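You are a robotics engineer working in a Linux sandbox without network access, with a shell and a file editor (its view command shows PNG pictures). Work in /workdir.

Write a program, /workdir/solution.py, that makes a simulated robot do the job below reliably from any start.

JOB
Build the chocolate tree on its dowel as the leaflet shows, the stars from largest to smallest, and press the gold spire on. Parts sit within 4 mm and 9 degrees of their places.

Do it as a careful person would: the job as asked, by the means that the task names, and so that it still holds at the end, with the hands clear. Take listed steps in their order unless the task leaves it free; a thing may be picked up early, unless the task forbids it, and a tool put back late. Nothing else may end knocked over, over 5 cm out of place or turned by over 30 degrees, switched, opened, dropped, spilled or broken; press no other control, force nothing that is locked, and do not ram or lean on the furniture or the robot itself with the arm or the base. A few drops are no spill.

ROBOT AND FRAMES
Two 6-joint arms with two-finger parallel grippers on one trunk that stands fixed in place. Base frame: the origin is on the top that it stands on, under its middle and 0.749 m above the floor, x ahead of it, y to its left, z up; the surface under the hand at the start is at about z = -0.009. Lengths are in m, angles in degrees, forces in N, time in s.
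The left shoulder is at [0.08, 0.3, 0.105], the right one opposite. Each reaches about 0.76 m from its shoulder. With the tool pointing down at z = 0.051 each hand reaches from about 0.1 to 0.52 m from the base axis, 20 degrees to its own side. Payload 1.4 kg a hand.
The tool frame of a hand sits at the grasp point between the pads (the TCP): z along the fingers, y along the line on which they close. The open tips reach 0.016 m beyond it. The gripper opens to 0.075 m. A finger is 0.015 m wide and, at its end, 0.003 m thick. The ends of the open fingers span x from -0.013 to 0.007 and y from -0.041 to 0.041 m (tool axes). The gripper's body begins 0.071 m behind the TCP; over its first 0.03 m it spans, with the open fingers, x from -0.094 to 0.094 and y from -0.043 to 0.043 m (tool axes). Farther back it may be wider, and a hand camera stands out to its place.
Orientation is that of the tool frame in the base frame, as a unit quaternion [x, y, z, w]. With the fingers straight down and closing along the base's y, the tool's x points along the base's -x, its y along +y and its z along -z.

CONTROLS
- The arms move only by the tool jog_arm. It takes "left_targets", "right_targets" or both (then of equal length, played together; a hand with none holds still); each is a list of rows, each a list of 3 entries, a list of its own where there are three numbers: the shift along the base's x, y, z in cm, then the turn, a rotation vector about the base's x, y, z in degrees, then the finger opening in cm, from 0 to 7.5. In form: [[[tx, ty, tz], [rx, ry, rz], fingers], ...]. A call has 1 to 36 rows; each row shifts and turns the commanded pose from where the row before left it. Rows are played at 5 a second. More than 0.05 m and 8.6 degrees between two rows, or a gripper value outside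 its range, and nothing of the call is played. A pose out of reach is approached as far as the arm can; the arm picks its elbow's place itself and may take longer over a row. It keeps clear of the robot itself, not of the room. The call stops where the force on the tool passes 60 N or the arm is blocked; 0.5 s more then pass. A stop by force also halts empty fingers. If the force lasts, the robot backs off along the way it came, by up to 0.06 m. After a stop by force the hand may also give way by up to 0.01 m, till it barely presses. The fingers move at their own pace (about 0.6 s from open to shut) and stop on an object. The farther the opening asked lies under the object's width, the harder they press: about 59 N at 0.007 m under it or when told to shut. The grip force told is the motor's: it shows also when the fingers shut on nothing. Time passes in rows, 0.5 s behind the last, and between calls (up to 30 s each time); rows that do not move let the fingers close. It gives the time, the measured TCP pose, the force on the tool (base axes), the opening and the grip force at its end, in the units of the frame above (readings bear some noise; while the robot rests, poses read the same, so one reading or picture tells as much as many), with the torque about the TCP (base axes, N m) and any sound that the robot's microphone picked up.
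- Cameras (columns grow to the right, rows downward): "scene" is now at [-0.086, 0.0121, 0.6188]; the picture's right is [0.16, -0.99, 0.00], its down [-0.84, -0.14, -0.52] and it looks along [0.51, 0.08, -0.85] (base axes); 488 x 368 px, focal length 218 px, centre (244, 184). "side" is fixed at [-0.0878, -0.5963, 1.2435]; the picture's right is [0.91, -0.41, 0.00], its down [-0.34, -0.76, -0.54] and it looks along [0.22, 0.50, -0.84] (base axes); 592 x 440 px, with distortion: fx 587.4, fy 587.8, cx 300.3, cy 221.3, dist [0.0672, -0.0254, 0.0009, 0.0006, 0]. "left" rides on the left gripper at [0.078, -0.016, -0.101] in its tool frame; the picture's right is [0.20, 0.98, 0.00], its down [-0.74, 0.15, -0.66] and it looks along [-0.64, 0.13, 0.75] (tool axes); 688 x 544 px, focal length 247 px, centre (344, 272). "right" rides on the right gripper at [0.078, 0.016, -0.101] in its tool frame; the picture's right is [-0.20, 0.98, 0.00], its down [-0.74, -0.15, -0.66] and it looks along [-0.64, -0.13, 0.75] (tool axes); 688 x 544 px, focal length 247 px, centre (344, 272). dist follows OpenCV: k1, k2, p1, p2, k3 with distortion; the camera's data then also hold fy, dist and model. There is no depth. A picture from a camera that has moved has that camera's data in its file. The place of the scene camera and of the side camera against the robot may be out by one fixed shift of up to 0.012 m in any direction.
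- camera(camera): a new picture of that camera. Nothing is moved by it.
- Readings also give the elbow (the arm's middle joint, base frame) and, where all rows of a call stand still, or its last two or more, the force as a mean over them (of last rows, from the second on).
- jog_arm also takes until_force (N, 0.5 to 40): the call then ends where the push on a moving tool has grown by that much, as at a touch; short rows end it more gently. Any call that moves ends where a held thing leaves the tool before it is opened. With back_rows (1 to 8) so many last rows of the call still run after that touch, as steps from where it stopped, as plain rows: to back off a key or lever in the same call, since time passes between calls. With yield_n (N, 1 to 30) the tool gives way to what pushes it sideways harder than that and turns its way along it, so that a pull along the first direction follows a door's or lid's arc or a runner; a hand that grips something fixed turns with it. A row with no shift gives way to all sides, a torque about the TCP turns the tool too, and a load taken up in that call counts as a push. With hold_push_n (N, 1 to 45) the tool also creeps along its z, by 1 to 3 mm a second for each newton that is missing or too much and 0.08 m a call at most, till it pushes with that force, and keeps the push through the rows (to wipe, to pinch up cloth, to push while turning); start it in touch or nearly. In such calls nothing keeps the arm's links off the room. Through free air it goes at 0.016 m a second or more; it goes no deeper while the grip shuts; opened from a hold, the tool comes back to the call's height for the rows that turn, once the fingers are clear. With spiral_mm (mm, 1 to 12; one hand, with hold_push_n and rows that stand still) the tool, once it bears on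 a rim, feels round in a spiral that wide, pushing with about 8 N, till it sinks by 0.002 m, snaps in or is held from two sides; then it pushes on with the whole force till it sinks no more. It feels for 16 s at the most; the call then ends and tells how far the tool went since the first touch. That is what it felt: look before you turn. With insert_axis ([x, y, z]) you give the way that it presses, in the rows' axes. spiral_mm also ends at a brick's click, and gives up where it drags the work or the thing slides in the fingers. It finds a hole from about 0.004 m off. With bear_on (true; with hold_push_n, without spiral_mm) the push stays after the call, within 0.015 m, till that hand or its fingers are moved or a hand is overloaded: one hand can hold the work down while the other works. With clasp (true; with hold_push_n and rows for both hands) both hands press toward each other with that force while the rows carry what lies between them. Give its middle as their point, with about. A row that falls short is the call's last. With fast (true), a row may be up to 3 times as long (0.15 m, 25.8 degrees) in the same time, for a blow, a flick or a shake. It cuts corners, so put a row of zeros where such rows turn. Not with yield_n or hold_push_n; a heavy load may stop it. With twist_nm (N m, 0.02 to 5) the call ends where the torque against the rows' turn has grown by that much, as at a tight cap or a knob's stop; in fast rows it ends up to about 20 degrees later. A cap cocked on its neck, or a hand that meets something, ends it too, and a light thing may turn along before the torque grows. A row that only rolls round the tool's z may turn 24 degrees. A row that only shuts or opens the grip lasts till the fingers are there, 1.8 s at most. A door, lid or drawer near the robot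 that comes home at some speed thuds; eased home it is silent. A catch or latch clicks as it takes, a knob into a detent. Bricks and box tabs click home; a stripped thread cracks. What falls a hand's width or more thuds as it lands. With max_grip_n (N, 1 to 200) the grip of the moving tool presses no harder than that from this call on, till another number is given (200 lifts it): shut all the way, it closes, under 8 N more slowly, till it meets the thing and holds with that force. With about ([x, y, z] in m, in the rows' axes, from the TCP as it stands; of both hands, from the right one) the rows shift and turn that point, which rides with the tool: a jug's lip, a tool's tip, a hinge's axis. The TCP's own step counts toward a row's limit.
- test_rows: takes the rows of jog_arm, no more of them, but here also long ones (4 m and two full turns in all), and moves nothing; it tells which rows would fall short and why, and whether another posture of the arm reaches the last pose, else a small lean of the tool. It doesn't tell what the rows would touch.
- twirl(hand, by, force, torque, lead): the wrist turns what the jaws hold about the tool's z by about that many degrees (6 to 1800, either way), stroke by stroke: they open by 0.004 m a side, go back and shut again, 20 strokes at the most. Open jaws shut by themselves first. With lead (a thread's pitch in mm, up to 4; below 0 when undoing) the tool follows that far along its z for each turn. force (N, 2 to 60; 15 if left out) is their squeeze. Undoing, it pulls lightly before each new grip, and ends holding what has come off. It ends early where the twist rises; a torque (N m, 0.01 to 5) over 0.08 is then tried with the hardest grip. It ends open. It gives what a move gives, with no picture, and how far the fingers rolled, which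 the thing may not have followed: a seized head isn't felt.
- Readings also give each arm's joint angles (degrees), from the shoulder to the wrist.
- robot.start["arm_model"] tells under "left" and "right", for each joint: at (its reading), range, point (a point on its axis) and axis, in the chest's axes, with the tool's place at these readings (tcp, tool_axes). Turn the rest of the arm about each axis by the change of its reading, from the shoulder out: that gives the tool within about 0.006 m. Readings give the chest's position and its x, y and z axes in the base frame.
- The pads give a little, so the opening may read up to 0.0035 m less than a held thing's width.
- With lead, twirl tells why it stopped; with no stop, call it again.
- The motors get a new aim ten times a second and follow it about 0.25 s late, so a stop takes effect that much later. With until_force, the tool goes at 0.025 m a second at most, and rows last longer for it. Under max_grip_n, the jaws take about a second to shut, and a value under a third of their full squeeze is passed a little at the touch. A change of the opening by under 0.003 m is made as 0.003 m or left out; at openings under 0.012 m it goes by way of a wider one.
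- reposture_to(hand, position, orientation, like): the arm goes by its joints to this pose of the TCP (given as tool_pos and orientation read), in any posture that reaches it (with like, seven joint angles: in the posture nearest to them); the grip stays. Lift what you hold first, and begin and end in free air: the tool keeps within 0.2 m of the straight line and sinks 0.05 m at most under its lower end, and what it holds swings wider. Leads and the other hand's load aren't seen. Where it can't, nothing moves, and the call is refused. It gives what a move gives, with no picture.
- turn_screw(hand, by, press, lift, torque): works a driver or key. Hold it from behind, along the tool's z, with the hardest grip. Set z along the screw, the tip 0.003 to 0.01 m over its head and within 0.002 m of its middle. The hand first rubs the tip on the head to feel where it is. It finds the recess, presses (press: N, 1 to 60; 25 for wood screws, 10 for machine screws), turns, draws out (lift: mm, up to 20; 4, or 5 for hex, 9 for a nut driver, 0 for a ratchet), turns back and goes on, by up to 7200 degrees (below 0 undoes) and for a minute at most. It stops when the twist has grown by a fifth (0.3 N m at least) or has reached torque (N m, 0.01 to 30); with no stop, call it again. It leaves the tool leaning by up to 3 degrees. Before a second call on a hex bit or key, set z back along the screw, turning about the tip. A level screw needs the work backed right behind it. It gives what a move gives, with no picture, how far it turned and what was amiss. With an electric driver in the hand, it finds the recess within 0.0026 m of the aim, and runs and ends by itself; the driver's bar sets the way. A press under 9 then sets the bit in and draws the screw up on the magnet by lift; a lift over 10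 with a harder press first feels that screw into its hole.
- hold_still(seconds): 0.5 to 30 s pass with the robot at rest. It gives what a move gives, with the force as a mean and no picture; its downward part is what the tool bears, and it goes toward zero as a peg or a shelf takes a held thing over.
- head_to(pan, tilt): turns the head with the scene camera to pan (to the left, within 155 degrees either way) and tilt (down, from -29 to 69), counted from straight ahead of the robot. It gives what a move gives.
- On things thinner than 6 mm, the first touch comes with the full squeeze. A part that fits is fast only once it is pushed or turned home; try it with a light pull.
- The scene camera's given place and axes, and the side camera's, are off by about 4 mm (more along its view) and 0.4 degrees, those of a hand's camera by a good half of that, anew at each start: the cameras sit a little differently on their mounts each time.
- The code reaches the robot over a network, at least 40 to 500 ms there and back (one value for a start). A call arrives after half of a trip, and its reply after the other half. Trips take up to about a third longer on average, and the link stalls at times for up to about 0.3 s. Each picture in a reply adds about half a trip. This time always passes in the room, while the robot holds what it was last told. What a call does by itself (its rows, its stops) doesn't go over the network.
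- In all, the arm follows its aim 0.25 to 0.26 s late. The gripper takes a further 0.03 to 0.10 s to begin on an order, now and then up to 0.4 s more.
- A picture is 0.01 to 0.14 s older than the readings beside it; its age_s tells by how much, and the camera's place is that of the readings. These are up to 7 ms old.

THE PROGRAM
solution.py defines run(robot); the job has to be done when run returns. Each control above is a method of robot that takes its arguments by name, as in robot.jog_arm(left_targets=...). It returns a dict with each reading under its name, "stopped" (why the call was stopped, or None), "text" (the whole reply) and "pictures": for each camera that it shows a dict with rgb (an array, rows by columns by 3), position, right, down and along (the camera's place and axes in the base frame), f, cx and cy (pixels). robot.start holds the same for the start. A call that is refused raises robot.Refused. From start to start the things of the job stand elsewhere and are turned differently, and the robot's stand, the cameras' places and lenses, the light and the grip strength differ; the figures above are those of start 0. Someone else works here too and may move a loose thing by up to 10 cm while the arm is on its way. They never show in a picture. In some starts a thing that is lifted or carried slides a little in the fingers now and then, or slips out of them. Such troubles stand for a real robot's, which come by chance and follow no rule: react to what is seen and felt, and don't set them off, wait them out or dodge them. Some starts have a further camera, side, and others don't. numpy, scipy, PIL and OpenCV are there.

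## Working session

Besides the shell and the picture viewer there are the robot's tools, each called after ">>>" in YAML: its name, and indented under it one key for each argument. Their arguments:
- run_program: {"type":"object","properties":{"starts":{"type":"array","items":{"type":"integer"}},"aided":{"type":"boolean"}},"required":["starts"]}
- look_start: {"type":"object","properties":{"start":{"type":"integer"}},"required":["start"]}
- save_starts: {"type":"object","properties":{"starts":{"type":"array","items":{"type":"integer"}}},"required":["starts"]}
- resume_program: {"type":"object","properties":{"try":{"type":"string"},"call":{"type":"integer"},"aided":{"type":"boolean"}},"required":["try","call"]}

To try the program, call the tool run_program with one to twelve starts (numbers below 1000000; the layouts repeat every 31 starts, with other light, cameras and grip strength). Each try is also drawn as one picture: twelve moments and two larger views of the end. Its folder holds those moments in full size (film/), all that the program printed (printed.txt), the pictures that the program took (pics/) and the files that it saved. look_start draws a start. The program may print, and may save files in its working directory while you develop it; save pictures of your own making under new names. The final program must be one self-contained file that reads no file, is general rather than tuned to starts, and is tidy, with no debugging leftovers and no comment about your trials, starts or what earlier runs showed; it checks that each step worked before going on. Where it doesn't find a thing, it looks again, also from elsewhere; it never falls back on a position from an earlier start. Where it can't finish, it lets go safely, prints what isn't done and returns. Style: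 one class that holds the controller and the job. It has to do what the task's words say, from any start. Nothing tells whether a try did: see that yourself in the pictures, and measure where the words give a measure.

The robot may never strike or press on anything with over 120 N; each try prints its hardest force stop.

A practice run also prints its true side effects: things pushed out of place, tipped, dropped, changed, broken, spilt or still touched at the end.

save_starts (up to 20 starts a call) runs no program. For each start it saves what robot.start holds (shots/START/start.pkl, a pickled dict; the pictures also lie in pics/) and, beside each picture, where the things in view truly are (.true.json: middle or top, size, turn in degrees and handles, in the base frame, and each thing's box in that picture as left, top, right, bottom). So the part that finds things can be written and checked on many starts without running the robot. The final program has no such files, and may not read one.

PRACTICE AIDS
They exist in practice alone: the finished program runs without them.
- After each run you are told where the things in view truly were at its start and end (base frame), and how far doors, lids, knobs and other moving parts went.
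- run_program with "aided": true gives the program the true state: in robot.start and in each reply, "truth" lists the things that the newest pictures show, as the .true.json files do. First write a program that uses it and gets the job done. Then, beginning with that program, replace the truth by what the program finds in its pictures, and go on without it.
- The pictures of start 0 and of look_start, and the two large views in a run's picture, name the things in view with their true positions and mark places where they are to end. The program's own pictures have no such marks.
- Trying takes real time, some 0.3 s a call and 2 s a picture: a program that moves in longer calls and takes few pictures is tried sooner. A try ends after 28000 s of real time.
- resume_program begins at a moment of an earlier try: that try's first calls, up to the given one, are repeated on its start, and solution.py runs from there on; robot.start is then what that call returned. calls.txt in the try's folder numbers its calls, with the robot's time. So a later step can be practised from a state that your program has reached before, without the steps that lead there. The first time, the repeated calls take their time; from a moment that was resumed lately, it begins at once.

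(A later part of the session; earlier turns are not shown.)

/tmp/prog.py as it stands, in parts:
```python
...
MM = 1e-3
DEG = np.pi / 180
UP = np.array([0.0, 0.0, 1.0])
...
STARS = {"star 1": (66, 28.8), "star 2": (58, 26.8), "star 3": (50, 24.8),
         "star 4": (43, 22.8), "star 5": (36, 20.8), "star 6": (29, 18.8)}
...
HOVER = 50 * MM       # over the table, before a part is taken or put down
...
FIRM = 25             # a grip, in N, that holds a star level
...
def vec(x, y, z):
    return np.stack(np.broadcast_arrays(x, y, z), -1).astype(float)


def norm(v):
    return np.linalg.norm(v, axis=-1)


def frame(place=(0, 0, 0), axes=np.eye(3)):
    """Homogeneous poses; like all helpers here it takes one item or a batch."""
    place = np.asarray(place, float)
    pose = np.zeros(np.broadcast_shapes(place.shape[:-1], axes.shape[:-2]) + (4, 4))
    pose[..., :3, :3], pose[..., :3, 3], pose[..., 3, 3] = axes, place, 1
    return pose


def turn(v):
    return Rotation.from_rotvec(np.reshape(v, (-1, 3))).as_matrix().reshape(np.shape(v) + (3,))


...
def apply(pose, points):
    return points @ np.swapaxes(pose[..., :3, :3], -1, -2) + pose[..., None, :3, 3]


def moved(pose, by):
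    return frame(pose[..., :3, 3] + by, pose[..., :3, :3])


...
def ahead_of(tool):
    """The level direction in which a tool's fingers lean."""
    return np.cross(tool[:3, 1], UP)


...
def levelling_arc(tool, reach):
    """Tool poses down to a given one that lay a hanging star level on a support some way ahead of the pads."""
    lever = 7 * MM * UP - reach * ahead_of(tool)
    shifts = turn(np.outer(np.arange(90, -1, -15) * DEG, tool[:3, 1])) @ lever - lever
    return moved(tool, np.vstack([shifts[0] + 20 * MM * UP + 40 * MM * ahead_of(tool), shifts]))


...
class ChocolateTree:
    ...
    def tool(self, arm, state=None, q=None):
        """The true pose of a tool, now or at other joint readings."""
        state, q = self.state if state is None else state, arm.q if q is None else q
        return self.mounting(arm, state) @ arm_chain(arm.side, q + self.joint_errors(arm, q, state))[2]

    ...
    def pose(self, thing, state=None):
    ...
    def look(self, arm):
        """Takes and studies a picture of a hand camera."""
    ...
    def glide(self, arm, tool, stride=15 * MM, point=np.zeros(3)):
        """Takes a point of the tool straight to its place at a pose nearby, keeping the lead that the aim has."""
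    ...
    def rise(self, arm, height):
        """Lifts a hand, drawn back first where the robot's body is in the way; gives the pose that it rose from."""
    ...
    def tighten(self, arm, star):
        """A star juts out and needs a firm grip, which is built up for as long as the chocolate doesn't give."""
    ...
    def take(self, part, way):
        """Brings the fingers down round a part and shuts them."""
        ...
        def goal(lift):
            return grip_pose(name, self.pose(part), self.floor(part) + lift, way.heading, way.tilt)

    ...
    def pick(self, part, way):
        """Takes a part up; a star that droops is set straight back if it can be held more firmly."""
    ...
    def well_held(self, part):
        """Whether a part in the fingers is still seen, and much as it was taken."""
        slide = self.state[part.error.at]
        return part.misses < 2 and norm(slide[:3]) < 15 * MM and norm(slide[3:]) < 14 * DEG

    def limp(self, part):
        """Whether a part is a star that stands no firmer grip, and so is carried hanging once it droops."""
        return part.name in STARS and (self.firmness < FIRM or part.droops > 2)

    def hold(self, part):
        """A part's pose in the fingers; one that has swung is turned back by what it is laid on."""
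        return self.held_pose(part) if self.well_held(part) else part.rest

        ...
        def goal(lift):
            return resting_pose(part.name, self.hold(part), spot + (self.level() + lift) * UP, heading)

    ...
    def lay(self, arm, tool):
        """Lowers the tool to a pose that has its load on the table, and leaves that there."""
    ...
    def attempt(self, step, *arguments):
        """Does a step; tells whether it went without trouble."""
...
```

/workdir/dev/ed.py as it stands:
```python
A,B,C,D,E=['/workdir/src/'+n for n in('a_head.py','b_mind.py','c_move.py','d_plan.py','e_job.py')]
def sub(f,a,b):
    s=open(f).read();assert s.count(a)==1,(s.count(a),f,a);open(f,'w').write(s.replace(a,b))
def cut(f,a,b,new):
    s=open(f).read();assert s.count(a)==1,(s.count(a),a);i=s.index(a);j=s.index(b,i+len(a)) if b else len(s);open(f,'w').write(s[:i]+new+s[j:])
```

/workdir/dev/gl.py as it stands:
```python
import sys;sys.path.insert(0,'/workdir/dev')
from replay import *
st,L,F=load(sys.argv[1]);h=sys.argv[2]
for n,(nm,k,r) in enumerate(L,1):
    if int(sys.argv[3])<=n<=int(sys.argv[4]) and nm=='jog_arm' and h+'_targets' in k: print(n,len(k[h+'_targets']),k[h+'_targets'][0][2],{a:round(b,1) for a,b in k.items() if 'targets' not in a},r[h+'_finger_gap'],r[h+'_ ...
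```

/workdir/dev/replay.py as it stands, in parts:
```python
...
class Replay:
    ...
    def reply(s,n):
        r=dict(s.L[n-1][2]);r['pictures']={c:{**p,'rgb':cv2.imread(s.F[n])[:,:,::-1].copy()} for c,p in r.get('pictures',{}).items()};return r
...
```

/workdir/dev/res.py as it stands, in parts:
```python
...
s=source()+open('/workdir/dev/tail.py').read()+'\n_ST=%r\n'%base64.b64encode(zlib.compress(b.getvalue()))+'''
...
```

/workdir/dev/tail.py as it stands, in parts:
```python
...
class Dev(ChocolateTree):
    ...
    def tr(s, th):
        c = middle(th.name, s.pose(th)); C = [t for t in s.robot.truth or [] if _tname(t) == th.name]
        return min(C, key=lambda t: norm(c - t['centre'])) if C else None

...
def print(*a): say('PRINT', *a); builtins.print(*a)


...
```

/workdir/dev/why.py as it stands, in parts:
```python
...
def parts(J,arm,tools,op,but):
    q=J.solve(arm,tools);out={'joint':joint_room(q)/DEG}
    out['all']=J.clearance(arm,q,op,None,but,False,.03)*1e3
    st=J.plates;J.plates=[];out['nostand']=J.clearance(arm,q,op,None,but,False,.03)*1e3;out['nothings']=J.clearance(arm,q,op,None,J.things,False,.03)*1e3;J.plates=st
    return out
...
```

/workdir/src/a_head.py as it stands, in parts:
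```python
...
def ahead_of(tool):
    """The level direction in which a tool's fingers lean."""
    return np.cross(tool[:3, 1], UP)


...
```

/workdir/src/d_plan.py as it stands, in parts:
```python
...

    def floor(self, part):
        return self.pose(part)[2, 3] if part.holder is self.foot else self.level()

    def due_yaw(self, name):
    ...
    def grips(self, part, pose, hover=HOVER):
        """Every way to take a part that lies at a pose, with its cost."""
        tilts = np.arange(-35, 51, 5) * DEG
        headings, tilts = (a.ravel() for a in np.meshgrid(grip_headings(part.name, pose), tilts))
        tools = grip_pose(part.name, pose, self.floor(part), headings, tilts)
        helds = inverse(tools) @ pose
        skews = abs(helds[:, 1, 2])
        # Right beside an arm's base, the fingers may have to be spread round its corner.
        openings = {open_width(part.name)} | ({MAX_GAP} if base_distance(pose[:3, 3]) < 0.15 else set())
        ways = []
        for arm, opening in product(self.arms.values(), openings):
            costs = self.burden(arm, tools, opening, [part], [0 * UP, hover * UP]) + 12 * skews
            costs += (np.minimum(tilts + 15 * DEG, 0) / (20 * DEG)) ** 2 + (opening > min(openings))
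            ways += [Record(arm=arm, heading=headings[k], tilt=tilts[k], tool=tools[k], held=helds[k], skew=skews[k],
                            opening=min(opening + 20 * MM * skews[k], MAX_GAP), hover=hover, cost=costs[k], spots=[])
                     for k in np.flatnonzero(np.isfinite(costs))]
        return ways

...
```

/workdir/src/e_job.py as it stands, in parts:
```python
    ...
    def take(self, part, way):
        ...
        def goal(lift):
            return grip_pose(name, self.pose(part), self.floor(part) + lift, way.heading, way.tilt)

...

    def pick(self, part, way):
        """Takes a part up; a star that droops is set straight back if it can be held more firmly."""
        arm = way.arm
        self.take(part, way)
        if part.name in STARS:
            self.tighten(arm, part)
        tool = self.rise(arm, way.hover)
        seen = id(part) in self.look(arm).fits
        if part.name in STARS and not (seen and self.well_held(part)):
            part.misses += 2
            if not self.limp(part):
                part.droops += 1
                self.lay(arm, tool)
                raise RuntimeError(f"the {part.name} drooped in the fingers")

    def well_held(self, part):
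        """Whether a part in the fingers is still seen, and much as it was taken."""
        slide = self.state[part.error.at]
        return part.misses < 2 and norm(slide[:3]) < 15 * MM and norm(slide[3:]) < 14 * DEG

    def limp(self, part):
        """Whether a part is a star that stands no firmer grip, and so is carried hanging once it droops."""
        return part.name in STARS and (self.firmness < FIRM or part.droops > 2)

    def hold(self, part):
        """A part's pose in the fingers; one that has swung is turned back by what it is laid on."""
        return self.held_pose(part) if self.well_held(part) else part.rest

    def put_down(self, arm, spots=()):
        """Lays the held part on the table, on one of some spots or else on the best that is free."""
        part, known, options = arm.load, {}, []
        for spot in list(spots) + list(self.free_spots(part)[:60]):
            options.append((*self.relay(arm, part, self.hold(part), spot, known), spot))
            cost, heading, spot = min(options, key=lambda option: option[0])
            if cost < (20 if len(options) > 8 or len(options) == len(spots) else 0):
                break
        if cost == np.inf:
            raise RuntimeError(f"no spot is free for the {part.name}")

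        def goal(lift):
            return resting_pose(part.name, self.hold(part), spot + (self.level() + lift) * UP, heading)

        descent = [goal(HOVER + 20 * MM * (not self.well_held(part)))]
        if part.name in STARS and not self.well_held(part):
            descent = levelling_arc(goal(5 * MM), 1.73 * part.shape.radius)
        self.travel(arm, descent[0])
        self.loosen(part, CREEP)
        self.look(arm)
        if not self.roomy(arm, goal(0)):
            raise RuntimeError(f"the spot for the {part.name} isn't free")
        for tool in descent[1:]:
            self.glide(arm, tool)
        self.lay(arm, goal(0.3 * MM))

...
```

>>> resume_program:
  try: "049_start227"
  call: 101
  aided: true

```text
start 227: the program ran to its end; ended at 403 s after 228 calls; force stops 0; side effects: none; picture: runs/054_start227/film.png
truly, at the start (base frame, m): marble tree foot middle [0.331, -0.218, 0.094], turned -97.0 degrees; chocolate trunk middle [0.42, 0.149, 0.004], turned -50.0 degrees; chocolate star middle [0.229, -0.629, -0.003], turned 15.0 degrees; white chocolate ring middle [0.144, -0.009, -0.002], turned 158.0 degrees; chocolate star middle [0.136, -0.125, -0.003], turned 146.0 degrees; white chocolate ring middle [0.35, -0.348, -0.002], turned 3.0 degrees; chocolate star middle [0.279, 0.145, -0.003], turned -87.0 degrees; white chocolate ring middle [0.274, -0.442, -0.002], turned -172.0 degrees; chocolate star middle [0.366, -0.431, -0.003], turned -18.0 degrees; white chocolate ring middle [0.484, -0.263, -0.002], turned -126.0 degrees; chocolate star middle [0.378, -0.061, -0.003], turned -152.0 degrees; white chocolate ring middle [0.531, 0.077, -0.002], turned 1.0 degrees; chocolate star middle [0.116, -0.436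, -0.003], turned -90.0 degrees; gold spire middle [0.564, -0.343, 0.005], turned 105.0 degrees; chocolate tree leaflet middle [0.678, 0.019, 0.124], turned -96.0 degrees
truly, at the end (base frame, m): marble tree foot middle [0.332, -0.218, 0.094], turned -97.0 degrees; chocolate trunk middle [0.332, -0.218, 0.028], turned -87.0 degrees; chocolate star middle [0.229, -0.643, -0.003], turned 7.0 degrees; white chocolate ring middle [0.144, -0.009, -0.002], turned 158.0 degrees; chocolate star middle [0.136, -0.125, -0.003], turned 146.0 degrees; white chocolate ring middle [0.35, -0.348, -0.002], turned 3.0 degrees; chocolate star middle [0.279, 0.145, -0.003], turned -87.0 degrees; white chocolate ring middle [0.274, -0.442, -0.002], turned -172.0 degrees; chocolate star middle [0.366, -0.431, -0.003], turned -18.0 degrees; white chocolate ring middle [0.484, -0.263, -0.002], turned -126.0 degrees; chocolate star middle [0.378, -0.061, -0.003], turned -152.0 degrees; white chocolate ring middle [0.531, 0.077, -0.002], turned 1.0 degrees; gold spire middle [0.564, -0.343, 0.005], turned 105.0 degrees
0 2.5 40 z15.8 ['68.5/7.6 z-3 tilt0 fz4', '68.5/8.3 z7 tilt10 fz-4']
3 2.5 40 z15.7 ['68.5/7.9 z-3 tilt0 fz7', '68.5/8.2 z7 tilt10 fz-4']
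0 2.5 50 z14.6 ['68.5/8.2 z-3 tilt0 fz3', '68.5/7.9 z7 tilt10 fz-4']
0 2.5 25 z16.1 ['68.5/7.7 z-3 tilt0 fz12', '68.5/7.6 z6 tilt9 fz-3']
-3 2.5 25 z16.1 ['68.5/8.9 z-3 tilt0 fz9', '68.5/8.5 z7 tilt10 fz-4']
-3 2.5 40 z15.8 ['68.3/8.7 z-3 tilt0 fz2', '68.1/8.5 z7 tilt10 fz-4']
3 0 40 z16.9 ['68.3/8.5 z-3 tilt0 fz-1', '68.3/8.3 z9 tilt12 fz-3']
0 0 40 z16.6 ['68.3/7.9 z-3 tilt0 fz-0', '68.3/7.5 z8 tilt10 fz-3']
0 2.5 10 z15.3 ['70.6/5.0 z-3 tilt0 fz14', '68.3/8.4 z6 tilt8 fz-3']
stack 1 snapped False calls 226 pics 45 clock 402.9 cpu 4
```

```bash
cd /workdir; cat > dev/y1.py <<'E'
_gp=grip_pose
def grip_pose(name,pose,floor,heading,tilt):
    t=_gp(name,pose,floor,heading,tilt); return moved(t,DEEP*MM*ahead_of(t)-1.5*MM*UP)
def _run(s):
    global DEEP
    part=s.parts[1];arm=s.arms['right'];s.target=part
    def rep():
        s.robot.camera(camera='right');t=s.tr(part)
        if not t: return 'none'
        T=s.tool(arm);d=np.array(t['centre'])+[-.016,.015,-.001]-apply(T,np.array([[6.3,0,14.8]])*MM)[0]
        return '%.1f/%.1f r%.1f t%d'%(arm.gap*1e3,s.reply['right_gripper_force'],norm(d)*1e3,t['tilt'])
    for DEEP,tilt in ((4,35),(4,25),(6,35),(2,35),(4,48)):
        o=[DEEP,tilt]
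        try:
            way=Record(arm=arm,heading=285*DEG,tilt=tilt*DEG,opening=.075,hover=HOVER)
            s.take(part,way);o+=[rep()];tool=s.tool(arm)
            arc=levelling_arc(tool,.114)
            for p in arc[-2:1:-1]: s.glide(arm,moved(p,-.7*((p-tool)[:3,3]*[1,1,0])))
            o+=[rep()];p=moved(s.tool(arm),.04*UP);s.glide(arm,p);o+=[rep()]
            for i in range(2):
                s.glide(arm,moved(p,[.05,.1,.05])@frame(axes=turn(vec(0,-.3,.1))),.03);s.glide(arm,p,.03);o+=[rep()]
            for p in arc[2:]: s.glide(arm,moved(p,.004*UP-.3*((p-tool)[:3,3]*[1,1,0])))
            o+=[rep()];part.misses=2
            s.attempt(s.lay,arm,tool)
        finally: print(o)
Dev.run=_run
E
python dev/res.py 049_start227 101 dev/y1.py
```

```text
(no output)
```

>>> resume_program:
  try: "049_start227"
  call: 101
  aided: true

```text
start 227: the program ran to its end; ended at 301 s after 116 calls; force stops 0; side effects: none; picture: runs/055_start227/film.png
truly, at the start (base frame, m): marble tree foot middle [0.331, -0.218, 0.094], turned -97.0 degrees; chocolate trunk middle [0.42, 0.149, 0.004], turned -50.0 degrees; chocolate star middle [0.229, -0.629, -0.003], turned 15.0 degrees; white chocolate ring middle [0.144, -0.009, -0.002], turned 158.0 degrees; chocolate star middle [0.136, -0.125, -0.003], turned 146.0 degrees; white chocolate ring middle [0.35, -0.348, -0.002], turned 3.0 degrees; chocolate star middle [0.279, 0.145, -0.003], turned -87.0 degrees; white chocolate ring middle [0.274, -0.442, -0.002], turned -172.0 degrees; chocolate star middle [0.366, -0.431, -0.003], turned -18.0 degrees; white chocolate ring middle [0.484, -0.263, -0.002], turned -126.0 degrees; chocolate star middle [0.378, -0.061, -0.003],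 turned -152.0 degrees; white chocolate ring middle [0.531, 0.077, -0.002], turned 1.0 degrees; chocolate star middle [0.116, -0.436, -0.003], turned -90.0 degrees; gold spire middle [0.564, -0.343, 0.005], turned 105.0 degrees; chocolate tree leaflet middle [0.678, 0.019, 0.124], turned -96.0 degrees
truly, at the end (base frame, m): marble tree foot middle [0.332, -0.218, 0.094], turned -97.0 degrees; chocolate trunk middle [0.332, -0.218, 0.028], turned -87.0 degrees; chocolate star middle [0.228, -0.62, -0.003], turned 17.0 degrees; white chocolate ring middle [0.144, -0.009, -0.002], turned 158.0 degrees; chocolate star middle [0.136, -0.125, -0.003], turned 146.0 degrees; white chocolate ring middle [0.35, -0.348, -0.002], turned 3.0 degrees; chocolate star middle [0.279, 0.145, -0.003], turned -87.0 degrees; white chocolate ring middle [0.274, -0.442, -0.002], turned -172.0 degrees; chocolate star middle [0.366, -0.431, -0.003], turned -18.0 degrees; white chocolate ring middle [0.484, -0.263, -0.002], turned -126.0 degrees; chocolate star middle [0.378, -0.061, -0.003], turned -152.0 degrees; white chocolate ring middle [0.531, 0.077, -0.002], turned 1.0 degrees; gold spire middle [0.564, -0.343, 0.005], turned 105.0 degrees
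[4, 35, '68.5/8.4 r54.6 t0', '68.3/8.7 r49.8 t69', '68.3/8.3 r49.9 t69', '68.3/8.0 r50.1 t96', '68.3/7.9 r49.9 t96', '65.5/4.6 r50.1 t22']
Trouble: the star 1 isn't where it was.
[4, 25, '68.3/7.3 r52.4 t0', '68.1/7.3 r48.4 t72', '68.1/7.2 r48.2 t76', '68.1/6.6 r49.8 t92', '68.1/7.3 r49.9 t91', '64.2/7.3 r46.8 t15']
[6, 35, '65.5/7.8 r45.6 t0']
solution.py", line 2113, in run
    J = Dev(spy); J.run()
                  ~~~~~^^
  File "solution.py", line 2150, in _run
    for p in arc[-2:1:-1]: s.glide(arm,moved(p,-.7*((p-tool)[:3,3]*[1,1,0])))
                           ~~~~~~~^^^^^^^^^^^^^^^^^^^^^^^^^^^^^^^^^^^^^^^^^^^
  File "solution.py", line 1291, in glide
    self.drive(arm, np.vstack([aims, aims[-1]]))
    ~~~~~~~~~~^^^^^^^^^^^^^^^^^^^^^^^^^^^^^^^^^^
  File "solution.py", line 2101, in drive
    try: super().drive(arm, aims, **k)
         ~~~~~~~~~~~~~^^^^^^^^^^^^^^^^
  File "solution.py", line 1255, in drive
    raise RuntimeError(f"the {name} slipped out of the fingers")
RuntimeError: the star 1 slipped out of the fingers

stack 1 snapped False calls 114 pics 23 clock 300.5 cpu 2
```

```bash
cd /workdir/dev; python - <<'E'
from ed import *
sub(D,'''    def floor(self, part):
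        return self.pose(part)[2, 3] if part.holder is self.foot else self.level()
''','''    def limp(self, part):
        """Whether a part is a star that droops in the firmest grip it stands, and so is carried hanging."""
        return part.name in STARS and part.droops > (0 if self.firmness < FIRM else 2)

    def grip_at(self, part, pose, lift, heading, tilt):
        """The tool pose over or at a grip; a star that is to hang is taken deeper, or it would swing out."""
        floor = pose[2, 3] if part.holder is self.foot else self.level()
        tool = grip_pose(part.name, pose, floor + lift, heading, tilt)
        return moved(tool, (4 * ahead_of(tool) - 1.5 * UP) * MM * self.limp(part))
''')
sub(A,'return np.cross(tool[:3, 1], UP)','return np.cross(tool[..., :3, 1], UP)')
sub(D,'grip_pose(part.name, pose, self.floor(part), headings, tilts)','self.grip_at(part, pose, 0, headings, tilts)')
sub(E,'grip_pose(name, self.pose(part), self.floor(part) + lift, way.heading, way.tilt)','self.grip_at(part, self.pose(part), lift, way.heading, way.tilt)')
cut(E,'    def pick(self, part, way):','    def well_held','''    def pick(self, part, way):
        """Takes a part up; a star that droops is set straight back, to be taken in a better way."""
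        arm, level = way.arm, part.name in STARS and not self.limp(part)
        self.take(part, way)
        if level:
            self.tighten(arm, part)
        tool = self.rise(arm, way.hover)
        if id(part) not in self.look(arm).fits and part.name in STARS:
            part.misses += 2
        if level and not self.well_held(part):
            part.droops += 1
            self.lay(arm, tool)
            raise RuntimeError(f"the {part.name} drooped in the fingers")

''')
cut(E,'    def limp(self, part):','    def hold(','')
sub(E,'levelling_arc(goal(5 * MM), 1.73 * part.shape.radius)','levelling_arc(goal(0), 1.7 * part.shape.radius)[:-1]')
sub(E,'''            part.misses += 2
            self.glide(arm, moved(self.tool(arm), 1.9''','''            part.misses, part.droops = part.misses + 2, part.droops + 1
            self.glide(arm, moved(self.tool(arm), 1.9''')
E
cd ..; grep -n "self.floor" src/*.py; cat > dev/y2.py <<'E'
Dev.done=lambda s: len(s.stack)>=4 or s.robot.n>400
E
python dev/res.py 049_start227 101 dev/y2.py
```

```text
(no output)
```

>>> resume_program:
  try: "049_start227"
  call: 101
  aided: true

```text
start 227: the program ran to its end; ended at 843 s after 419 calls; force stops 0; side effects: none; picture: runs/056_start227/film.png
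truly, at the start (base frame, m): marble tree foot middle [0.331, -0.218, 0.094], turned -97.0 degrees; chocolate trunk middle [0.42, 0.149, 0.004], turned -50.0 degrees; chocolate star middle [0.229, -0.629, -0.003], turned 15.0 degrees; white chocolate ring middle [0.144, -0.009, -0.002], turned 158.0 degrees; chocolate star middle [0.136, -0.125, -0.003], turned 146.0 degrees; white chocolate ring middle [0.35, -0.348, -0.002], turned 3.0 degrees; chocolate star middle [0.279, 0.145, -0.003], turned -87.0 degrees; white chocolate ring middle [0.274, -0.442, -0.002], turned -172.0 degrees; chocolate star middle [0.366, -0.431, -0.003], turned -18.0 degrees; white chocolate ring middle [0.484, -0.263, -0.002], turned -126.0 degrees; chocolate star middle [0.378, -0.061, -0.003], turned -152.0 degrees; white chocolate ring middle [0.531, 0.077, -0.002], turned 1.0 degrees; chocolate star middle [0.116, -0.436, -0.003], turned -90.0 degrees; gold spire middle [0.564, -0.343, 0.005], turned 105.0 degrees; chocolate tree leaflet middle [0.678, 0.019, 0.124], turned -96.0 degrees
truly, at the end (base frame, m): marble tree foot middle [0.332, -0.218, 0.094], turned -97.0 degrees; chocolate trunk middle [0.332, -0.218, 0.028], turned -87.0 degrees; chocolate star middle [0.422, -0.103, 0.006], turned -150.0 degrees; white chocolate ring middle [0.144, -0.009, -0.002], turned 158.0 degrees; chocolate star middle [0.136, -0.125, -0.003], turned 146.0 degrees; white chocolate ring middle [0.352, -0.346, -0.002], turned 1.0 degrees; chocolate star middle [0.279, 0.145, -0.003], turned -87.0 degrees; white chocolate ring middle [0.374, -0.608, -0.002], turned 153.0 degrees; chocolate star middle [0.394, -0.428, -0.003], turned -14.0 degrees; white chocolate ring middle [0.484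, -0.263, -0.002], turned -126.0 degrees; chocolate star middle [0.379, -0.061, -0.003], turned -152.0 degrees; white chocolate ring middle [0.531, 0.077, -0.002], turned 1.0 degrees; gold spire middle [0.564, -0.343, 0.005], turned 105.0 degrees
Trouble: the star 1 drooped in the fingers.
Trouble: the right arm can't reach a pose.
Trouble: the star 1 slipped out of the fingers.
Trouble: the star 1 slipped out of the fingers.
Trouble: the star 1 can't be found.
Trouble: the star 1 can't be found.
Trouble: the star 1 can't be found.
Trouble: the star 1 can't be found.
Not done: these parts aren't on the tree: star 1, ring, star 2, ring, star 3, ring, star 4, ring, star 5, ring, star 6, spire
stack 1 snapped False calls 417 pics 93 clock 843.0 cpu 68
```

```bash
cd /workdir; grep -v "survey\|FORGET" runs/056_start227/dev.txt | cut -c1-200 | head -34; python dev/gl.py 056 right 56 110
```

```text
PLAN 3 t160 star 1 right h285 a40 cost 0.2  [ 21.3 -61.4]
  look 6 r confirm fits 1 known 15 | star 1 q0.90 n352 [-16.   15.   -0.9] tilt0 yaw-0
  look 12 r confirm fits 1 known 15 | star 1 q0.89 n280 [-16.   14.9  -1. ] tilt0 yaw-0
  grasp 18 True 68.3 8.1
  tight 24 67.2 8.5 11.797164090000004
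  look 29 r pick fits 0 known 15 | star 1 MISS [-13.4   9.4  22.2] tilt25 yaw1 | foot MISS [-14.9  15.6  -1. ] tilt0
  look 35 r confirm fits 1 known 15 | star 1 q0.92 n330 [-15.5  14.4  -1. ] tilt0 yaw-0
PRINT Trouble: the star 1 drooped in the fingers.
PLAN 40 t198 star 1 right h284 a35 cost 0.1  [ 21.4 -61.5]
  look 43 r confirm fits 1 known 15 | star 1 q0.89 n356 [-15.4  14.5  -1. ] tilt0 yaw-0
  look 46 r confirm fits 1 known 15 | star 1 q0.91 n291 [-15.3  14.5  -1. ] tilt0 yaw-0
  grasp 57 True 67.2 7.5
  look 62 r pick fits 1 known 15 | star 1 q0.72 n206 [-14.   10.5  16. ] tilt24 yaw-0 | foot MISS [-14.8  15.9  -1. ] tilt0
  look 68 l prop_up fits 2 known 15 | star 1 MISS [37.3 17.1 47. ] tilt84 yaw1 | foot q0.94 n112 [-14.8  15.9  -1. ] tilt0
  look 69 r prop_up fits 4 known 15 | star 1 MISS [37.7 17.7 46.4] tilt84 yaw2 | foot q0.92 n62 [-14.8  16.   -1.1] tilt0
  look 77 l prop_up fits 3 known 15 | star 1 q0.64 n160 [-10.5  21.2  -6.2] tilt5 yaw5 | foot q1.00 n100 [-14.8  16.   -1.2] tilt0
  look 78 r prop_up fits 9 known 15 | star 1 MISS [-10.4  21.6  -6.4] tilt5 yaw5 | foot q0.89 n250 [-14.8  16.   -1.1] tilt0
  look 85 l check fits 3 known 15 | star 1 q0.68 n237 [-16.2  20.8  -5.4] tilt8 yaw5 | foot q0.97 n100 [-14.8  16.   -1.2] tilt0
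  look 86 r check fits 9 known 15 | star 1 MISS [-16.3  21.6  -5.6] tilt8 yaw5 | foot q0.88 n244 [-14.8  16.   -1.1] tilt0
  look 93 l check fits 3 known 15 | star 1 q0.68 n232 [-16.2  21.3  -4.3] tilt7 yaw5 | foot q1.00 n98 [-14.8  16.   -1.1] tilt0
  look 94 r check fits 9 known 15 | star 1 MISS [-15.8  21.8  -3.7] tilt7 yaw5 | foot q0.93 n245 [-14.8  16.   -1.2] tilt0
  look 100 r entered fits 9 known 15 | star 1 MISS [-16.   22.4  -8.6] tilt7 yaw6 | foot q0.92 n247 [-14.9  16.1  -1.2] tilt0 | off [ 0.9  0.2 -5.4] true [ 2. -6.  2.]
  look 101 l entered fits 3 known 15 | star 1 q0.63 n234 [-16.4  22.3  -6. ] tilt7 yaw6 | foot q1.00 n91 [-14.8  16.1  -1.2] tilt0 | off [ 0.9  0.2 -2.8] true [ 2. -6.  2.]
  look 108 l check fits 3 known 15 | star 1 q0.67 n233 [-17.3  21.7  -4.3] tilt7 yaw5 | foot q1.00 n99 [-14.8  16.1  -1.2] tilt0
  look 109 r check fits 9 known 15 | star 1 MISS [-17.2  22.   -4.3] tilt7 yaw5 | foot q0.89 n245 [-14.9  16.1  -1.2] tilt0
  look 115 r entered fits 9 known 15 | star 1 MISS [-17.   22.8  -8.8] tilt7 yaw6 | foot q0.93 n246 [-14.8  16.1  -1.1] tilt0 | off [ 0.9  0.7 -5.7] true [ 3. -6.  2.]
  look 116 l entered fits 3 known 15 | star 1 q0.65 n236 [-17.2  22.8  -5.8] tilt7 yaw6 | foot q1.00 n91 [-14.8  16.1  -1.1] tilt0 | off [ 1.1  0.7 -2.7] true [ 3. -6.  2.]
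  look 121 l check fits 3 known 15 | star 1 q0.68 n233 [-17.   21.8  -4.2] tilt7 yaw5 | foot q1.00 n99 [-14.8  16.1  -1.1] tilt0
  look 122 r check fits 9 known 15 | star 1 MISS [-17.   22.7  -4.4] tilt7 yaw5 | foot q0.91 n244 [-14.9  16.1  -1.1] tilt0
  look 129 r entered fits 9 known 15 | star 1 MISS [-17.   22.9  -9.8] tilt7 yaw6 | foot q0.90 n245 [-14.8  16.3  -1.1] tilt0 | off [ 1.9 -0.3 -6.6] true [ 4. -7.  2.]
  look 130 l entered fits 3 known 15 | star 1 q0.68 n233 [-17.4  22.9  -5.2] tilt7 yaw6 | foot q1.00 n91 [-14.8  16.3  -1.1] tilt0 | off [ 2.  -0.3 -2.1] true [ 4. -7.  2.]
  look 137 l check fits 3 known 15 | star 1 q0.70 n226 [-16.7  21.6  -4. ] tilt6 yaw5 | foot q1.00 n99 [-14.8  16.3  -1.1] tilt0
  look 138 r check fits 9 known 15 | star 1 MISS [-16.6  22.3  -4.3] tilt6 yaw5 | foot q0.88 n248 [-14.8  16.2  -1.1] tilt0
  look 145 r entered fits 9 known 15 | star 1 MISS [-17.   23.5  -8. ] tilt5 yaw6 | foot q0.90 n247 [-14.8  16.2  -1.1] tilt0 | off [ 1.8  1.3 -4.9] true [ 4. -6.  2.]
56 2 0 {'max_grip_n': 8} 0.0672 7.2 215.4 [0.2189, -0.5735, 0.0064] [-0.5, 1.0, 5.9] 
57 2 0 {} 0.0672 7.5 216.6 [0.2189, -0.5735, 0.0064] [-0.8, 1.0, 4.6] 
61 7 0 {} 0.0672 7.3 219.3 [0.2193, -0.5725, 0.053] [0.0, 0.3, -3.1] 
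64 28 0 {} 0.0672 6.5 226.4 [0.3845, -0.4225, 0.1722] [-4.1, -0.3, -4.7] 
65 27 0 {} 0.0672 6.7 232.5 [0.378, -0.2214, 0.2713] [-0.6, -1.2, -4.1] 
70 10 0 {} 0.0672 7.4 241.2 [0.3389, -0.221, 0.2534] [-1.2, -1.3, -4.1] 
71 4 0 {} 0.0672 6.9 242.7 [0.3285, -0.2201, 0.2537] [4.0, 0.6, 2.7] 
72 4 0 {} 0.0672 6.9 244.2 [0.3169, -0.2202, 0.2506] [-2.0, -2.0, -5.4] 
73 4 0 {} 0.0672 6.9 245.8 [0.3057, -0.2217, 0.2432] [2.8, 0.7, 1.8] 
74 4 0 {} 0.0672 6.0 247.4 [0.2954, -0.2205, 0.2364] [2.8, 0.8, 3.2] 
75 4 0 {} 0.0672 6.6 248.9 [0.2854, -0.222, 0.2235] [2.5, 0.5, 1.8] 
76 4 0 {} 0.0669 5.9 250.4 [0.2836, -0.2217, 0.2117] [1.3, -0.8, 3.2] 
79 3 0 {} 0.0669 6.7 252.6 [0.2752, -0.2199, 0.2186] [-0.9, -2.0, -2.8] 
80 1 0 {} 0.0669 7.1 253.5 [0.2753, -0.2204, 0.2187] [0.8, 0.7, 0.6] 
81 1 0 {} 0.0669 5.8 254.5 [0.2754, -0.2204, 0.2187] [1.0, -0.5, -1.0] 
82 1 0 {} 0.0669 6.2 255.4 [0.2747, -0.2207, 0.2186] [2.8, 1.1, 2.2] 
83 1 0 {} 0.0669 6.2 256.3 [0.2748, -0.2207, 0.2186] [1.9, -0.1, 0.5] 
84 1 0 {} 0.0669 6.3 257.2 [0.2748, -0.2207, 0.2186] [0.5, 0.5, 0.4] 
87 3 0 {} 0.0669 6.1 259.5 [0.2742, -0.2208, 0.215] [1.5, 0.5, 3.4] 
88 1 0 {} 0.0669 6.1 260.5 [0.2771, -0.2216, 0.2163] [-1.4, -1.8, -2.9] 
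89 1 0 {} 0.0669 6.8 261.4 [0.2805, -0.221, 0.2185] [-0.9, 1.2, -0.4] 
90 1 0 {} 0.0669 6.3 262.3 [0.2807, -0.2212, 0.2186] [-1.0, 1.0, -0.4] 
91 1 0 {} 0.0669 6.9 263.2 [0.2808, -0.2211, 0.2183] [1.1, 1.7, 2.1] 
92 1 0 {} 0.0669 5.7 264.1 [0.2801, -0.2213, 0.2173] [0.6, 2.9, 2.8] 
95 1 0 {} 0.0669 6.0 266.0 [0.2793, -0.2208, 0.2165] [2.9, 1.3, 2.2] 
96 1 0 {} 0.0669 5.8 266.9 [0.279, -0.2211, 0.2166] [2.5, 0.9, 4.4] 
97 1 0 {} 0.0669 5.0 267.9 [0.2789, -0.2206, 0.2162] [-0.7, -1.0, -2.1] 
98 1 0 {} 0.0669 6.4 268.8 [0.2797, -0.2206, 0.2164] [-1.3, -2.0, -3.1] 
99 4 0 {} 0.0669 5.9 270.3 [0.2804, -0.2209, 0.211] [1.7, 1.7, 3.2] 
102 3 0 {} 0.0669 5.4 272.7 [0.2819, -0.2209, 0.2176] [-2.6, -0.6, -3.4] 
103 1 0 {} 0.0669 5.1 273.7 [0.2817, -0.2208, 0.2174] [-2.1, 0.2, -3.6] 
104 1 0 {} 0.0669 6.0 274.6 [0.2815, -0.2198, 0.218] [0.8, -0.8, -2.9] 
105 1 0 {} 0.0669 5.9 275.5 [0.2816, -0.2203, 0.2179] [-0.2, 0.6, 0.2] 
106 1 0 {} 0.0669 5.9 276.4 [0.2806, -0.2208, 0.2169] [1.7, 1.4, 3.1] 
107 1 0 {} 0.0669 5.7 277.3 [0.2804, -0.2206, 0.2173] [-1.8, -1.1, -3.8] 
110 1 0 {} 0.0669 6.4 279.2 [0.2775, -0.2207, 0.2166] [2.0, -0.1, 3.2] 
```

```bash
cd /workdir; ls; ls dev runs | head -120; wc -l src/*; cat dev/mk.sh
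```

```text
__pycache__
dev
pics
runs
shots
solution.py
src
start0
v
dev:
007_start11.state
007_start25.state
007_start4.state
007_start8.state
band.py
base.py
bias.py
body.py
brief.py
calib.py
common.py
crop.py
dry.py
dry2.py
dry3.py
e1.py
e2.py
e3.py
e4.py
e5.py
e6.py
ed.py
errfit.py
errfit2.py
fing.py
fing2.py
first.py
gaps.py
gaps2.py
gl.py
ik.py
keep.pkl
kin.py
lay.py
lay.txt
lead.py
logs.py
map.py
merits.py
mk.sh
mkexp.py
moves.py
near.py
params.pkl
pr.py
pr2.py
pr3.py
recall.py
rect.py
replay.py
res.py
shape.py
sheet.py
slides.py
slips.py
sp.py
sp2.py
src_018
src_029
src_031
src_037
src_049
stiff.py
t1.py
t19.py
t2.py
t29.py
t29b.py
t3.py
t39.py
t4.py
t5.py
t6.py
t7.py
t8.py
t9.py
tail.py
tall.py
tg.py
tg2.py
tint.py
tri.py
vis0.py
why.py
x1.py
x10.py
x11.py
x12.py
x2.py
x3.py
x4.py
x5.py
x6.py
x7.py
x8.py
x9.py
y1.py
y2.py

runs:
003_start4
004_start8
005_start8
006_start8
007_start11
007_start25
007_start4
007_start8
008_start8
009_start8
010_start8
011_start8
012_start8
013_start8
014_start3
015_start13
015_start16
015_start3
015_start8
   657 src/a_head.py
   437 src/b_mind.py
   333 src/c_move.py
   172 src/d_plan.py
   420 src/e_job.py
  2019 total
#!/bin/sh
cd /workdir; cat src/*.py > solution.py; [ "$1" = final ] || cat dev/tail.py >> solution.py; python -m py_compile solution.py && wc -l solution.py
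```

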